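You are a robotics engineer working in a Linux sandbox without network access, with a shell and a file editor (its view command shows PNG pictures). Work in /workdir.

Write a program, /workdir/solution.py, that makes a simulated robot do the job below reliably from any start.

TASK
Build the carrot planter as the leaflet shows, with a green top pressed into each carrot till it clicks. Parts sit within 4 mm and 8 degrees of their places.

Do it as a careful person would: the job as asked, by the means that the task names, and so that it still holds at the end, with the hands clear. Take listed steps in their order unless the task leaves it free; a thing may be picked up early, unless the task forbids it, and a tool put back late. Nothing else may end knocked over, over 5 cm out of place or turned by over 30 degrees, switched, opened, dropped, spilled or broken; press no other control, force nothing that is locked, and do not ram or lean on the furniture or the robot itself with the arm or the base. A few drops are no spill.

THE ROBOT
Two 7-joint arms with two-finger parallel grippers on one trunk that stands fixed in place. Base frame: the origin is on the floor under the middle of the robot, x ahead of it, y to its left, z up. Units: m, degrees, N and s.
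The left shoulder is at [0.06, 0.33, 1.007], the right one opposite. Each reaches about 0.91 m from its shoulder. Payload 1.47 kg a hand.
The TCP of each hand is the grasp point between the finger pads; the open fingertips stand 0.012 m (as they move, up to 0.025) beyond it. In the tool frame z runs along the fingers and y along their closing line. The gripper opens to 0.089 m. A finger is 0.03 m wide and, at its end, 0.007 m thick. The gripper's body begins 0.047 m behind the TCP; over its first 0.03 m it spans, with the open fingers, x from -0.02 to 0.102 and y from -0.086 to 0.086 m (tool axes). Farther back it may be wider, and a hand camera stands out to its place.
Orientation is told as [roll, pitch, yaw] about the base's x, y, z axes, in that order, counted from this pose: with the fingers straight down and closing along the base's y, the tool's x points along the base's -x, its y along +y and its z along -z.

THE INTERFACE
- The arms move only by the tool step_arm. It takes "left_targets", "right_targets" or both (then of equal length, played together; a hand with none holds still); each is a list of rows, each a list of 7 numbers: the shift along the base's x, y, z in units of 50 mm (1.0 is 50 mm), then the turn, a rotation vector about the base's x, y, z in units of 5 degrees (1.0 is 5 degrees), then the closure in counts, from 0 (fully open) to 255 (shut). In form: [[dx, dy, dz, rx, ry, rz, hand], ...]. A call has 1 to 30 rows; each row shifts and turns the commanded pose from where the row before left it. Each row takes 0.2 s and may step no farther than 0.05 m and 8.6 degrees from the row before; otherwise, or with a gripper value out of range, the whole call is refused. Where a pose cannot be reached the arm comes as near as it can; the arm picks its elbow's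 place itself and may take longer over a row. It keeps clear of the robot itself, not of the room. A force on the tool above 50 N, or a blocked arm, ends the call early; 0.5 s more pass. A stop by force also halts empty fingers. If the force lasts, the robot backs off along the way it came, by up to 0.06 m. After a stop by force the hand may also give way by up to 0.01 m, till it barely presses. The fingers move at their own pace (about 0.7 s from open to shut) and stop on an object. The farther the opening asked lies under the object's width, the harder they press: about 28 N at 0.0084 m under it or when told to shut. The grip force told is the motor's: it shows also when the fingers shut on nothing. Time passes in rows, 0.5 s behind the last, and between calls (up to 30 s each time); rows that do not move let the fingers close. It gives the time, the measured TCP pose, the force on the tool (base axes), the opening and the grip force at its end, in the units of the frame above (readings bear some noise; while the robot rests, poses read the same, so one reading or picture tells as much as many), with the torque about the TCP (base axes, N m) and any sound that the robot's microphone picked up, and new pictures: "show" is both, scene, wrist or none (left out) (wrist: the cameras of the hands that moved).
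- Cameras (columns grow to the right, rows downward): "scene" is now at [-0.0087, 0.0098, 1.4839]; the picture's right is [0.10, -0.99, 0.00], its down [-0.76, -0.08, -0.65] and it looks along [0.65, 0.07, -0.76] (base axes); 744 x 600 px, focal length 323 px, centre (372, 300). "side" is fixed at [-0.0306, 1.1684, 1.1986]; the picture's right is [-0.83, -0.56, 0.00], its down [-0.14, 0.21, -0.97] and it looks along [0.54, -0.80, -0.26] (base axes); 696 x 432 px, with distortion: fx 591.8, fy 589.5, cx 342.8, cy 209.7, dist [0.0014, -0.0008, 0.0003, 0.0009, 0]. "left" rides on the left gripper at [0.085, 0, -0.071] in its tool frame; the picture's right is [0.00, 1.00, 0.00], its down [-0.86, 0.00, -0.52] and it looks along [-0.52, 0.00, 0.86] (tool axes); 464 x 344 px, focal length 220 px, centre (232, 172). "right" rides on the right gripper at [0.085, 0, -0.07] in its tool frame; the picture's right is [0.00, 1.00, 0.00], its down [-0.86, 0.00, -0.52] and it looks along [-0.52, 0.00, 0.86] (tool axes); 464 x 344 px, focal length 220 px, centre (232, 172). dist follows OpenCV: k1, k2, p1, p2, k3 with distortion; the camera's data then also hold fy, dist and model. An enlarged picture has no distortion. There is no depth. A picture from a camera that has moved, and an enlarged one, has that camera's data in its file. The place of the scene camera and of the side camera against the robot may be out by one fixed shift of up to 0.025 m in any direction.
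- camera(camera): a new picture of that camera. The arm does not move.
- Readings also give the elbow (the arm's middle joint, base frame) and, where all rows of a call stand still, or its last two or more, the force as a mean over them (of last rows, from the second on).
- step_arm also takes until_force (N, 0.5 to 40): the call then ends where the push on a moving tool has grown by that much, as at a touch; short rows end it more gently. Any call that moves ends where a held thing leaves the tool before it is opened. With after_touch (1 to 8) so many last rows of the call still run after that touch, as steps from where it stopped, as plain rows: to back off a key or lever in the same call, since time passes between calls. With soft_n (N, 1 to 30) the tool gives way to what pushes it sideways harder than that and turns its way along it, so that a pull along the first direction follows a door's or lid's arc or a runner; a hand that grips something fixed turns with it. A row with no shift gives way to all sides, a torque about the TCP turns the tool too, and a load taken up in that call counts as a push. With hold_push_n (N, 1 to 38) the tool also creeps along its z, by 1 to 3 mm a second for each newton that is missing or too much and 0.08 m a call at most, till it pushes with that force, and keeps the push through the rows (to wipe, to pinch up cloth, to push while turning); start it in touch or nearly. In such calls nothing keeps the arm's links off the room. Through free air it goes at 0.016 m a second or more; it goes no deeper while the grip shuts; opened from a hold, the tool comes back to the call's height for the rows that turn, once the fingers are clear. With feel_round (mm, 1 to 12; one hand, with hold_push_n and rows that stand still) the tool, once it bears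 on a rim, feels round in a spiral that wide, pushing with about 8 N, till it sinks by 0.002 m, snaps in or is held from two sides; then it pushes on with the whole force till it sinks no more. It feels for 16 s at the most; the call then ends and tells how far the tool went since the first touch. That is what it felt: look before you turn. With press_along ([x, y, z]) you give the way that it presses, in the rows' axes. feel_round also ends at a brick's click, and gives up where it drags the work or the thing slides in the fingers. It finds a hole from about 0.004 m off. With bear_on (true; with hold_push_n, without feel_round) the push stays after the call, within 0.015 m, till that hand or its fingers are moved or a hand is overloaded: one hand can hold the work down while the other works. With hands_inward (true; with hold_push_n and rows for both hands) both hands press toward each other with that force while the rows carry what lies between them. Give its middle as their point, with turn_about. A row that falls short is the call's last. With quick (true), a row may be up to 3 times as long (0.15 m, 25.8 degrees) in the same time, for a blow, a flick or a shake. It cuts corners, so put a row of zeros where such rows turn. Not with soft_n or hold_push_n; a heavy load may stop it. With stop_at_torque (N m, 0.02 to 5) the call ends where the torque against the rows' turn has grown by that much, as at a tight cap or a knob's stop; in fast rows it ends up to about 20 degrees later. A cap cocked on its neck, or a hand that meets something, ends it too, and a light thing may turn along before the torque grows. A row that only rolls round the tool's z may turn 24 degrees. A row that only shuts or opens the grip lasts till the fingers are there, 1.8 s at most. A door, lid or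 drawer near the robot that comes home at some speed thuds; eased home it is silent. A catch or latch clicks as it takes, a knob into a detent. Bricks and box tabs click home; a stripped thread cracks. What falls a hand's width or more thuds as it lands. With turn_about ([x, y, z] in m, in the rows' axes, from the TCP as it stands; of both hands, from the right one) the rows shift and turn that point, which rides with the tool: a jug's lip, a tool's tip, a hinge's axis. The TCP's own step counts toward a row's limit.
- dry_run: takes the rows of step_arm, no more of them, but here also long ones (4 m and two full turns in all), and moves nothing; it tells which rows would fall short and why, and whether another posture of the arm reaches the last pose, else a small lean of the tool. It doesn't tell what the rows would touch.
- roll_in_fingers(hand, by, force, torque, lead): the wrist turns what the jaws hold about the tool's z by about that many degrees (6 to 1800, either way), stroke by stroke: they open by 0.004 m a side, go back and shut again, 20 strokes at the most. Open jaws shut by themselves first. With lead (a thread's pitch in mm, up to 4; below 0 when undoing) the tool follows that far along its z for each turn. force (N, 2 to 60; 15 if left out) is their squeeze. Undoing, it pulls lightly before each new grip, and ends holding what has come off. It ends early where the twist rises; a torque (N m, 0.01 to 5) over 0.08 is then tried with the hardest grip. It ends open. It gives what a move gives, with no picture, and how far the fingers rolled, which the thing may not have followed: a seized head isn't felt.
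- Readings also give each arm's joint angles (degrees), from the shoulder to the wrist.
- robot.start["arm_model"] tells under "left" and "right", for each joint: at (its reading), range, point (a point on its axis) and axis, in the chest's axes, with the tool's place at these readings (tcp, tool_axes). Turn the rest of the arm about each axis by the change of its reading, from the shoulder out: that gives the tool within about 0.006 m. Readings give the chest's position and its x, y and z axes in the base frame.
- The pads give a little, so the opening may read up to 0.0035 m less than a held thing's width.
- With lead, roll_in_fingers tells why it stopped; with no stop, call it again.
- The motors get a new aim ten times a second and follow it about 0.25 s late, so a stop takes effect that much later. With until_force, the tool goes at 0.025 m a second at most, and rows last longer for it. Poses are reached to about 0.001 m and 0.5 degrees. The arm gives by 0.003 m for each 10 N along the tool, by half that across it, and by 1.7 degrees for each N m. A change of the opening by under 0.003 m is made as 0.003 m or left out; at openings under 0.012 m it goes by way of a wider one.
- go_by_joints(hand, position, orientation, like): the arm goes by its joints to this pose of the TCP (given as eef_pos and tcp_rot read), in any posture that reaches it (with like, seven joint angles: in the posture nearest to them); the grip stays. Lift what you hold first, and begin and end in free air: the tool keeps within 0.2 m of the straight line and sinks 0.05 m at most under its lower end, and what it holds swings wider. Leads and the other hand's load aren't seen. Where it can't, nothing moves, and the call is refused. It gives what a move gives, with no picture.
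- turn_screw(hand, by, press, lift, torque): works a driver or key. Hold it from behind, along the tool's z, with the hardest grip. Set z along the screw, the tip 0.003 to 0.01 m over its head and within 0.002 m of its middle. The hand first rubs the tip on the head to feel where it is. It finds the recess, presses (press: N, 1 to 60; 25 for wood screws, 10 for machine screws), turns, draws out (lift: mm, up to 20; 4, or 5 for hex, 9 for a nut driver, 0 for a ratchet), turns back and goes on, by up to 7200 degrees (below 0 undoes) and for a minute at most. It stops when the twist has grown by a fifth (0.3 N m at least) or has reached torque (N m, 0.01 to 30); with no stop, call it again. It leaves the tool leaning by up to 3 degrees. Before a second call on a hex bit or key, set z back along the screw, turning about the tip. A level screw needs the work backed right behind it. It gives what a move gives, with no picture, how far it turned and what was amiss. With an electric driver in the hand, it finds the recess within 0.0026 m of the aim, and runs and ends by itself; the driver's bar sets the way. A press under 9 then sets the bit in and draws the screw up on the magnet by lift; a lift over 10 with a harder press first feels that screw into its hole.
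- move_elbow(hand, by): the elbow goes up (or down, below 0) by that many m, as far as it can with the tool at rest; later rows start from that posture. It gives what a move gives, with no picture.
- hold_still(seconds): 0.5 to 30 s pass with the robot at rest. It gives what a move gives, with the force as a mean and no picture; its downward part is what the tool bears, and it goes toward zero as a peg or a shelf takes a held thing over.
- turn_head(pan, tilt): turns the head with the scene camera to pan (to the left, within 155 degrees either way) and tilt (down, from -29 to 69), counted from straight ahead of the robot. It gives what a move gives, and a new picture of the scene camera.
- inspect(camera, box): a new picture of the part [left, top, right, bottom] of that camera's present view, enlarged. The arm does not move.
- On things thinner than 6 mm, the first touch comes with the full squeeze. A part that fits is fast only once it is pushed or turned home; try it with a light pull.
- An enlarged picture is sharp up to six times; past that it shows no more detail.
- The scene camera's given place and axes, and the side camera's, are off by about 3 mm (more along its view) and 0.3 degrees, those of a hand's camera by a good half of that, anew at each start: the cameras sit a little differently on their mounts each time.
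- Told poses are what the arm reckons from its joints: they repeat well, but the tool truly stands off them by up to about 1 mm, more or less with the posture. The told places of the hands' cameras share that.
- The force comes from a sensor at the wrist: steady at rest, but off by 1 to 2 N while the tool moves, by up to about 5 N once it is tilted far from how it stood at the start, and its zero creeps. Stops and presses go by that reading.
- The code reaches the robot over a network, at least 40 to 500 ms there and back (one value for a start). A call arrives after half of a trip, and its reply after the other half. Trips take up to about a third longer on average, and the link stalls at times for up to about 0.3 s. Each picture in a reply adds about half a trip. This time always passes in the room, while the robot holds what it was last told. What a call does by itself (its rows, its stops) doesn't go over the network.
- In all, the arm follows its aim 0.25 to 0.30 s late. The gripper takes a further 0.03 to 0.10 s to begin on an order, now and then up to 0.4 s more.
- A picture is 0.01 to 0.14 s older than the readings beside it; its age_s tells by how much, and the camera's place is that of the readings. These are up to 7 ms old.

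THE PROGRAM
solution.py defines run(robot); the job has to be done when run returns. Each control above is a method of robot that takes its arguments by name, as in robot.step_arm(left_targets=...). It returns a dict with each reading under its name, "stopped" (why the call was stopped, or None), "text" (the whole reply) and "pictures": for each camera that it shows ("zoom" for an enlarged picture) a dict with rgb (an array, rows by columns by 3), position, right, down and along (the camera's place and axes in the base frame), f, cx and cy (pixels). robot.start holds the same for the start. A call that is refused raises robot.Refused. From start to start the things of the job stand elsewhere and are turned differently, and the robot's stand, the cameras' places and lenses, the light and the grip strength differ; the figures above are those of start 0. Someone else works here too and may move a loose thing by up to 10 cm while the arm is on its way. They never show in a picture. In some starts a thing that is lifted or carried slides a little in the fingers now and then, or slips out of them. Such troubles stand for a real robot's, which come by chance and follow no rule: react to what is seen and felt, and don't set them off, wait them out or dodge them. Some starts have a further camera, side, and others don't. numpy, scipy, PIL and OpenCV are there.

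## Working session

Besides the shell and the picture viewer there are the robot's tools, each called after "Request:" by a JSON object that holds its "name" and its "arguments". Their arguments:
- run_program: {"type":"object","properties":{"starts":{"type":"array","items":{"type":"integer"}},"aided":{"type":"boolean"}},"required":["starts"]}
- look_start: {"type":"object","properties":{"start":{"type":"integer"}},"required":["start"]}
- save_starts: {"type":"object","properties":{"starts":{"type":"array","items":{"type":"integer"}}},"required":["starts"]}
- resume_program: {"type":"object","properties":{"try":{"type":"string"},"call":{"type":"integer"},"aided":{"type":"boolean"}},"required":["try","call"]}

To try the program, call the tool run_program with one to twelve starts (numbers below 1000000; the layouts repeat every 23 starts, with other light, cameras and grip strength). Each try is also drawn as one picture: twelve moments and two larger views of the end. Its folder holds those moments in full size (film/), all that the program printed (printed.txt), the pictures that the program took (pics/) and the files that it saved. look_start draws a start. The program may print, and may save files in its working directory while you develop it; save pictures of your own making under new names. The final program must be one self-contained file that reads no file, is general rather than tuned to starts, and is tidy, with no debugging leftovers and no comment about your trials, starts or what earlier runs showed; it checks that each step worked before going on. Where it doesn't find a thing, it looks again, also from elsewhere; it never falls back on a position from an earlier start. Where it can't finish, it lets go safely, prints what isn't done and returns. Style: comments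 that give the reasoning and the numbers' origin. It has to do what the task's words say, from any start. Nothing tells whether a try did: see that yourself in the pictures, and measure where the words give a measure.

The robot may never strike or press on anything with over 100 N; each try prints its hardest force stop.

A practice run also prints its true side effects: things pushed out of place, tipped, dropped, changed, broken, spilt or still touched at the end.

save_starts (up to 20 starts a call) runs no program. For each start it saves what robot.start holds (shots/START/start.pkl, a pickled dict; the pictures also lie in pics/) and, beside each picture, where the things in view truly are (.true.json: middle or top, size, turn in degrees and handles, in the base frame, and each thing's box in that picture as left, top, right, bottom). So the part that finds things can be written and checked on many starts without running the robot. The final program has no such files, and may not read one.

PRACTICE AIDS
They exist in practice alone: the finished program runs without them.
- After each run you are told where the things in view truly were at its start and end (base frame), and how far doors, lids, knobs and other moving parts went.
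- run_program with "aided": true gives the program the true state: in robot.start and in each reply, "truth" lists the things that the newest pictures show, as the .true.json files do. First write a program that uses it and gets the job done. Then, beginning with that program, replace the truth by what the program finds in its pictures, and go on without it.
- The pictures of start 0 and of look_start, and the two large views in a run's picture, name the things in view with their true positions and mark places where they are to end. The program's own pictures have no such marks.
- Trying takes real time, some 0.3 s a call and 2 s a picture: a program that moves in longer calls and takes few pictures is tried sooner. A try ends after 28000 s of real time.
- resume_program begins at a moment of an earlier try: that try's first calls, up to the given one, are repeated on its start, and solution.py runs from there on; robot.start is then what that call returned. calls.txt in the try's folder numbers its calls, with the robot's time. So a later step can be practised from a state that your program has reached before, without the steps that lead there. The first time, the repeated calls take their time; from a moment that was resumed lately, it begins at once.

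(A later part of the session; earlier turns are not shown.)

Request:
{"name": "run_program", "arguments": {"starts": [0], "aided": true}}

```text
start 0: the program ran to its end; ended at 2 s after 12 calls; force stops 0; side effects: none; picture: runs/003_start0/film.png
truly, at the start (base frame, m): long side panel middle [0.595, 0.117, 0.775], turned -90.0 degrees; short end panel middle [0.557, 0.367, 0.775], turned -90.0 degrees; long side panel middle [0.549, 0.117, 0.775], turned -90.0 degrees; short end panel middle [0.557, 0.447, 0.775], turned -90.0 degrees; soil board middle [0.485, 0.117, 0.764], turned -90.0 degrees; wooden carrot middle [0.702, 0.521, 0.76], turned -88.0 degrees; wooden carrot middle [0.844, 0.441, 0.752], turned -107.0 degrees; wooden carrot middle [0.476, 0.391, 0.76], turned 122.0 degrees; wooden carrot middle [0.477, 0.339, 0.76], turned 127.0 degrees; wooden carrot middle [0.587, 0.283, 0.76], turned 45.0 degrees; garden sign middle [0.731, -0.173, 0.811], turned -90.0 degrees; carrot top middle [0.767, -0.125, 0.753], turned 151.0 degrees; carrot top middle [0.687, -0.188, 0.754], turned -114.0 degrees; carrot top middle [0.758, -0.241, 0.754], turned -156.0 degrees; carrot top middle [0.537, -0.127, 0.754], turned -34.0 degrees; carrot top middle [0.535, -0.257, 0.754], turned -139.0 degrees
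truly, at the end (base frame, m): long side panel middle [0.595, 0.117, 0.775], turned -90.0 degrees; short end panel middle [0.557, 0.367, 0.775], turned -90.0 degrees; long side panel middle [0.549, 0.117, 0.775], turned -90.0 degrees; short end panel middle [0.557, 0.447, 0.775], turned -90.0 degrees; soil board middle [0.485, 0.117, 0.764], turned -90.0 degrees; wooden carrot middle [0.702, 0.521, 0.76], turned -88.0 degrees; wooden carrot middle [0.844, 0.441, 0.752], turned -107.0 degrees; wooden carrot middle [0.476, 0.391, 0.76], turned 122.0 degrees; wooden carrot middle [0.477, 0.339, 0.76], turned 127.0 degrees; wooden carrot middle [0.587, 0.283, 0.76], turned 45.0 degrees; garden sign middle [0.731, -0.173, 0.811], turned -90.0 degrees; carrot top middle [0.767, -0.125, 0.753], turned 151.0 degrees; carrot top middle [0.687, -0.188, 0.754], turned -114.0 degrees; carrot top middle [0.758, -0.241, 0.754], turned -156.0 degrees; carrot top middle [0.537, -0.127, 0.754], turned -34.0 degrees; carrot top middle [0.535, -0.257, 0.754], turned -139.0 degrees
t: 1.1
left_eef_pos: [0.3747, 0.3329, 1.1179]
left_tcp_rot: [-0.1, 0.0, 0.7]
left_ft_force: [1.2, 4.5, 1.2]
left_moment: [-0.44, 0.12, 0.02]
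left_opening: 0.0888
left_gripper_force: 0.0
left_joint angles: [60.6, -43.8, -36.9, 118.7, -24.9, 98.0, -151.0]
left_elbow: [0.002, 0.4961, 1.247]
right_eef_pos: [0.3797, -0.1539, 1.0982]
right_tcp_rot: [0.0, 0.0, -0.2]
right_ft_force: [0.4, 0.2, 0.7]
right_moment: [-0.01, 0.05, 0.01]
right_opening: 0.0888
right_gripper_force: 0.0
right_joint angles: [50.8, -23.0, -17.3, 116.9, -6.7, 85.2, -144.4]
right_elbow: [0.0291, -0.3929, 1.2961]
left joints allow a turn about the tool's z of: [80.0, -360.0]
right joints allow a turn about the tool's z of: [360.0, -90.0]
the right forearm leant on something, up to 48 N
chest position: [0.0, 0.0007, 1.0069]
chest axes: [[1.0, 0.0004, -0.0001], [-0.0004, 1.0, -0.0009], [0.0001, 0.0009, 1.0]]
head pan, tilt: [6.0, 49.5]
hardest press of base, trunk or arm so far: 44 N
stops so far: 1
stopped in row 3 (right hand): the arm was blocked (forearm on something outside); the commanded pose is now the measured one
4.80 times; it has an f, cx and cy of its own
```

View /workdir/runs/003_start0/film.png

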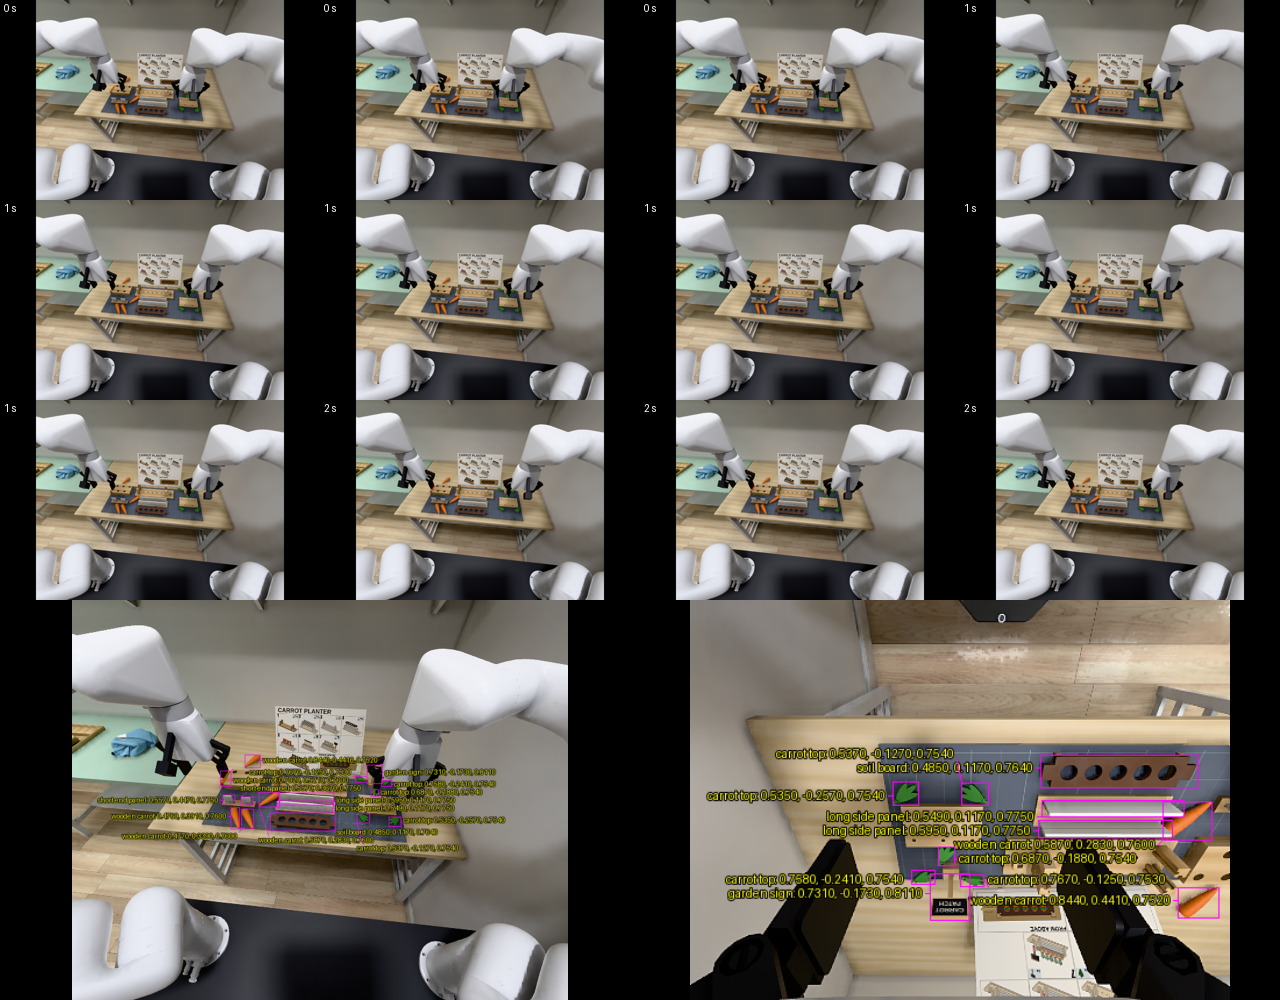

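```bash
cd /workdir; ls -R runs/003_start0; cat runs/003_start0/calls.txt
```

```text
runs/003_start0:
calls.txt
film
film.png
pics
printed.txt
solution.py

runs/003_start0/film:
00_0s.png
01_0s.png
02_0s.png
03_1s.png
04_1s.png
05_1s.png
06_1s.png
07_1s.png
08_1s.png
09_2s.png
10_2s.png
11_2s.png

runs/003_start0/pics:
000_left.json
000_left.png
000_right.json
000_right.png
000_scene.json
000_scene.png
000_side.json
000_side.png
001_scene.json
001_scene.png
002_zoom.json
002_zoom.png
003_zoom.json
003_zoom.png
004_zoom.json
004_zoom.png
005_zoom.json
005_zoom.png
006_zoom.json
006_zoom.png
007_zoom.json
007_zoom.png
008_zoom.json
008_zoom.png
009_zoom.json
009_zoom.png
010_zoom.json
010_zoom.png
011_zoom.json
011_zoom.png
012_zoom.json
012_zoom.png
1 1.1 s step_arm
2 1.2 s inspect
3 1.3 s inspect
4 1.4 s inspect
5 1.5 s inspect
6 1.6 s inspect
7 1.8 s inspect
8 1.8 s inspect
9 1.9 s inspect
10 2.0 s inspect
11 2.1 s inspect
12 2.2 s inspect
```

View /workdir/runs/003_start0/pics/002_zoom.png

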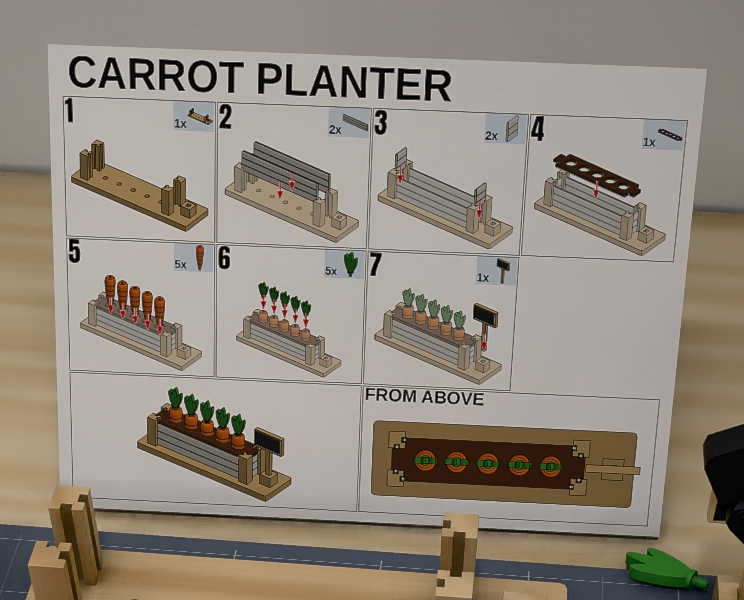

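View /workdir/runs/003_start0/pics/007_zoom.png

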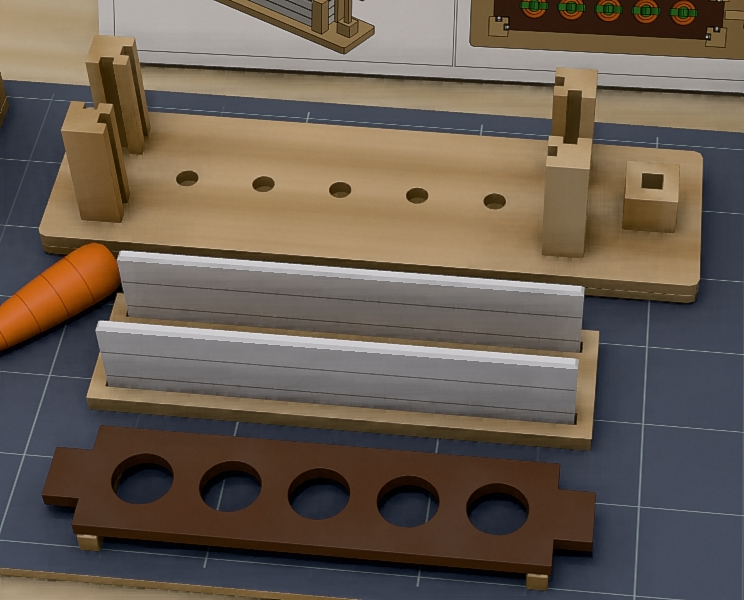

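View /workdir/runs/003_start0/pics/011_zoom.png

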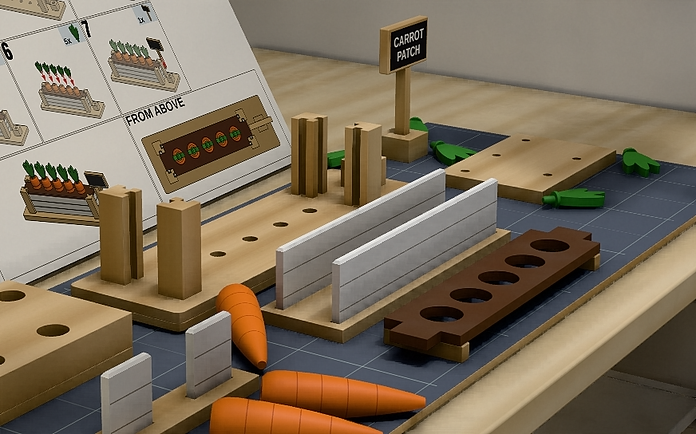

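View /workdir/runs/003_start0/pics/012_zoom.png

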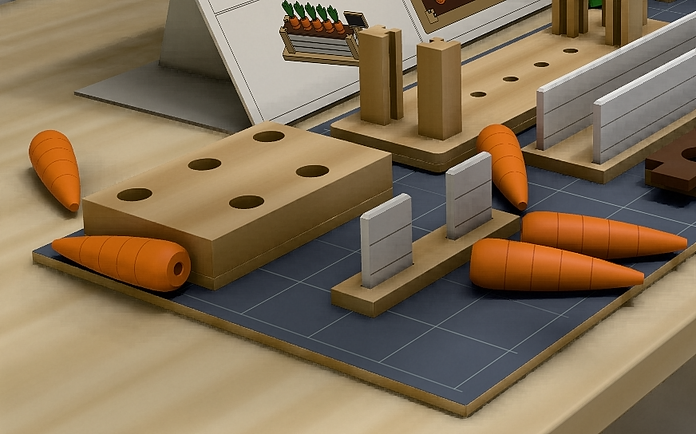

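View /workdir/runs/003_start0/pics/006_zoom.png

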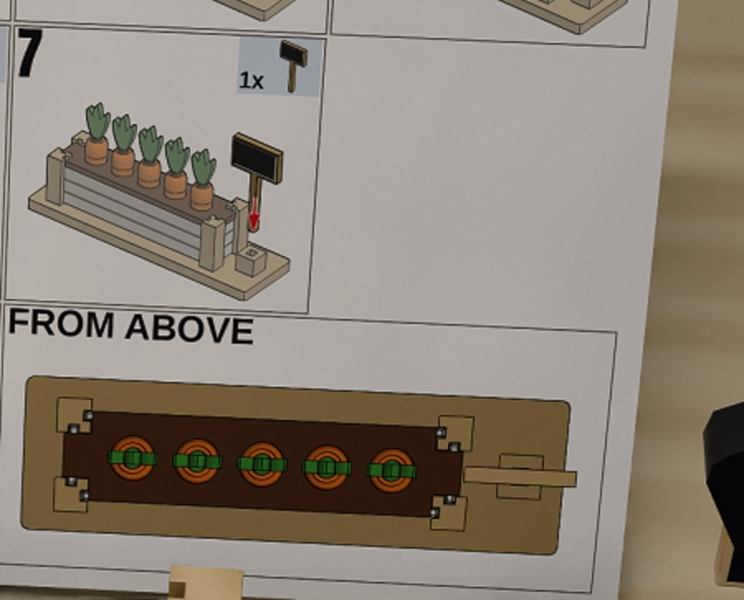

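View /workdir/runs/003_start0/pics/009_zoom.png

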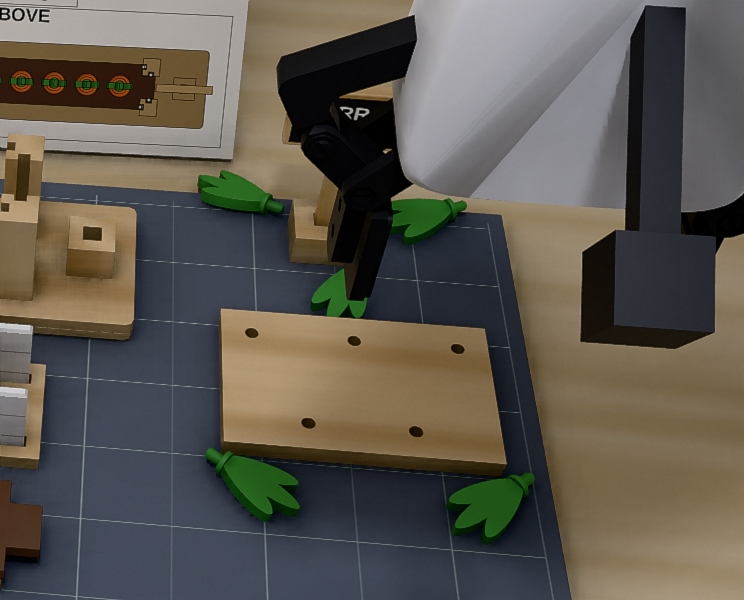

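View /workdir/runs/003_start0/pics/008_zoom.png

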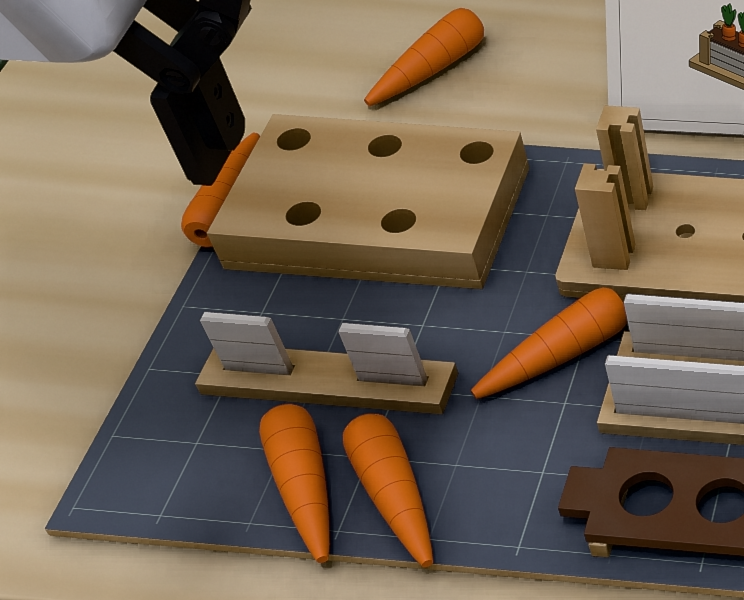

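```bash
mkdir -p /workdir/dev && cd /workdir
python3 - <<'EOF'
import pickle, numpy as np
np.set_printoptions(precision=4,suppress=True,linewidth=150)
from scipy.spatial.transform import Rotation as Rot
for s in range(8):
    st=pickle.load(open(f'shots/{s}/start.pkl','rb'))
    print(s, st['head pan, tilt'], st['chest position'], {c:(round(p['f'],1),p['rgb'].shape[:2]) for c,p in st['pictures'].items()}, st['pictures']['scene']['position'])
    for h in ('left','right'):
        print('   ',h,st[h+'_eef_pos'],st[h+'_tcp_rot'],st[h+'_joint angles'],st[h+'_elbow'])
        if s>1: continue
        m=st['arm_model'][h]
        P=np.array(m['point']);A=np.array(m['axis']);q=np.radians(m['at']);t=np.array(m['tcp']);R=np.array(m['tool_axes']).T
        for i in range(6,-1,-1):
            r=Rot.from_rotvec(-q[i]*A[i]/np.linalg.norm(A[i])).as_matrix()
            P[i+1:]=(P[i+1:]-P[i])@r.T+P[i];A[i+1:]=A[i+1:]@r.T;t=r@(t-P[i])+P[i];R=r@R
        print(np.c_[P,A]);print(t);print(R)
EOF
```

```text
0 [6.0, 49.5] [0.0001, 0.0, 1.0069] {'scene': (323.3, (600, 744)), 'right': (219.8, (344, 464)), 'left': (219.8, (344, 464)), 'side': (591.8, (432, 696))} [-0.0087  0.0098  1.4839]
    left [0.3734, 0.2739, 1.1051] [0.2, 0.1, 0.0] [64.1, -40.5, -34.8, 121.0, -21.9, 94.0, -145.2] [0.0179, 0.4849, 1.2579]
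[[ 0.06    0.33    0.      0.      0.     -1.    ]
 [ 0.06    0.33    0.      0.      1.      0.    ]
 [ 0.0601  0.33    0.293  -0.0001  0.     -1.    ]
 [ 0.1126  0.33    0.293   0.0001  1.     -0.    ]
 [ 0.0351  0.33    0.6355 -0.0002 -0.     -1.    ]
 [ 0.0351  0.33    0.6355  0.0001  1.     -0.0001]
 [-0.0408  0.3301  0.7325 -0.0001 -0.0001 -1.    ]]
[-0.0408  0.3301  0.8823]
[[-1.     -0.      0.0001]
 [ 0.     -1.      0.0001]
 [ 0.0001  0.0001  1.    ]]
    right [0.378, -0.1023, 1.0862] [-0.1, 0.0, -0.1] [53.5, -17.5, -14.9, 114.5, -4.5, 82.5, -140.1] [0.047, -0.3701, 1.302]
[[ 0.06   -0.33    0.      0.      0.      1.    ]
 [ 0.06   -0.33    0.      0.      1.      0.    ]
 [ 0.06   -0.33    0.2931 -0.0001 -0.      1.0001]
 [ 0.1125 -0.33    0.293   0.0001  1.     -0.    ]
 [ 0.035  -0.33    0.6355 -0.      0.      1.    ]
 [ 0.035  -0.33    0.6355  0.0001  1.     -0.0001]
 [-0.041  -0.33    0.7326 -0.      0.      1.    ]]
[-0.041  -0.3299  0.8824]
[[-1. -0. -0.]
 [ 0. -1.  0.]
 [-0.  0.  1.]]
1 [7.5, 40.0] [0.0001, 0.0, 1.007] {'scene': (279.3, (600, 744)), 'right': (219.8, (344, 464)), 'left': (219.8, (344, 464)), 'side': (591.8, (432, 696))} [0.0013 0.0135 1.5002]
    left [0.4466, 0.2928, 1.0214] [0.0, 0.0, 0.0] [86.2, -46.5, -59.1, 122.8, -38.6, 86.5, -140.0] [0.0922, 0.5258, 1.228]
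[[ 0.06    0.33    0.      0.      0.     -1.    ]
 [ 0.06    0.33    0.      0.      1.      0.    ]
 [ 0.06    0.33    0.293  -0.0001  0.0001 -1.    ]
 [ 0.1125  0.33    0.293   0.0001  1.     -0.0001]
 [ 0.035   0.33    0.6355 -0.0001 -0.0001 -1.    ]
 [ 0.035   0.33    0.6355  0.0001  1.     -0.0001]
 [-0.0409  0.33    0.7326 -0.     -0.     -1.    ]]
[-0.0409  0.3301  0.8824]
[[-1.     -0.0002  0.    ]
 [ 0.0002 -1.      0.    ]
 [ 0.      0.      1.    ]]
    right [0.3733, -0.1185, 1.0991] [0.0, 0.0, 0.0] [57.7, -20.4, -19.0, 114.4, -6.6, 85.0, -139.6] [0.0451, -0.386, 1.299]
[[ 0.06   -0.33    0.      0.      0.      1.    ]
 [ 0.06   -0.33    0.      0.      1.      0.    ]
 [ 0.0599 -0.33    0.293  -0.0001  0.      1.    ]
 [ 0.1125 -0.33    0.293   0.0001  1.     -0.    ]
 [ 0.035  -0.33    0.6355  0.      0.      1.    ]
 [ 0.035  -0.33    0.6355  0.0001  1.     -0.0001]
 [-0.0409 -0.3299  0.7325  0.0001  0.0001  1.    ]]
[-0.0409 -0.3298  0.8823]
[[-1.      0.0001  0.0001]
 [-0.0001 -1.      0.0001]
 [ 0.0001  0.0001  1.    ]]
2 [10.6, 48.4] [-0.0002, 0.0001, 1.0071] {'scene': (314.8, (600, 744)), 'right': (219.8, (344, 464)), 'left': (219.8, (344, 464)), 'side': (591.8, (432, 696))} [-0.0085  0.0174  1.4856]
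    left [0.3763, 0.2689, 1.1058] [0.0, -0.1, 0.1] [72.0, -43.4, -38.4, 120.1, -25.4, 95.7, -140.6] [0.0379, 0.5031, 1.2481]
    right [0.4621, -0.0307, 1.1037] [-0.1, 0.0, 0.1] [24.4, 5.3, 13.1, 88.3, -1.3, 86.6, -142.5] [0.126, -0.2868, 1.2942]
3 [8.8, 52.2] [0.0002, 0.0, 1.0072] {'scene': (307.4, (600, 744)), 'right': (219.8, (344, 464)), 'left': (219.8, (344, 464)), 'side': (591.8, (432, 696))} [-0.0128  0.0138  1.4795]
    left [0.401, 0.2312, 1.1055] [0.0, 0.0, 0.0] [52.2, -27.0, -26.9, 116.6, -11.9, 87.9, -151.7] [0.023, 0.417, 1.2892]
    right [0.4557, -0.0795, 1.0238] [-0.1, 0.0, 0.1] [27.7, -1.9, 4.6, 109.7, 0.1, 72.3, -147.8] [0.0961, -0.307, 1.302]
4 [-0.4, 48.5] [0.0, -0.0, 1.0071] {'scene': (376.1, (600, 744)), 'right': (219.8, (344, 464)), 'left': (219.8, (344, 464)), 'side': (552.6, (432, 696))} [-0.0071 -0.0006  1.4854]
    left [0.4387, 0.3037, 1.0272] [-0.2, 0.1, 0.1] [76.2, -40.4, -54.9, 124.2, -32.1, 83.1, -146.7] [0.0619, 0.502, 1.25]
    right [0.3776, -0.1039, 1.0989] [0.0, 0.0, 0.0] [54.3, -17.6, -15.5, 112.5, -4.7, 84.5, -140.1] [0.0481, -0.3711, 1.3022]
5 [5.6, 47.0] [-0.0, 0.0, 1.0071] {'scene': (366.9, (600, 744)), 'right': (219.8, (344, 464)), 'left': (219.8, (344, 464)), 'side': (555.5, (432, 696))} [-0.0058  0.0094  1.4879]
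    left [0.3829, 0.2613, 1.1055] [-0.1, -0.1, 0.1] [61.8, -36.6, -33.7, 119.8, -19.3, 91.7, -146.9] [0.02, 0.4669, 1.268]
    right [0.3783, -0.1011, 1.0776] [-0.2, 0.0, -0.1] [52.8, -17.3, -14.3, 115.9, -4.4, 81.1, -140.1] [0.047, -0.369, 1.3021]
6 [7.6, 54.2] [-0.0001, 0.0001, 1.0068] {'scene': (354.5, (600, 744)), 'right': (219.8, (344, 464)), 'left': (219.8, (344, 464)), 'side': (591.8, (432, 696))} [-0.0152  0.0115  1.4763]
    left [0.4221, 0.1901, 1.0118] [0.0, 0.0, 0.0] [72.6, -25.0, -43.9, 126.5, -17.9, 72.9, -143.0] [0.0679, 0.4259, 1.288]
    right [0.2918, -0.5103, 1.0762] [0.0, 0.0, 0.1] [-48.1, -36.5, 7.1, 130.9, 4.2, 85.4, 137.3] [-0.023, -0.2268, 1.2742]
7 [9.3, 51.4] [0.0, -0.0001, 1.007] {'scene': (376.3, (600, 744)), 'right': (219.8, (344, 464)), 'left': (219.8, (344, 464)), 'side': (550.7, (432, 696))} [-0.012   0.0147  1.4807]
    left [0.4021, 0.2295, 1.0387] [0.0, 0.0, 0.0] [48.5, -27.1, -26.1, 128.0, -11.8, 76.9, -152.3] [0.0168, 0.414, 1.2892]
    right [0.3786, -0.1002, 1.1026] [0.0, 0.0, 0.0] [48.0, -16.4, -10.1, 111.3, -2.9, 84.9, -141.4] [0.045, -0.3612, 1.303]
```

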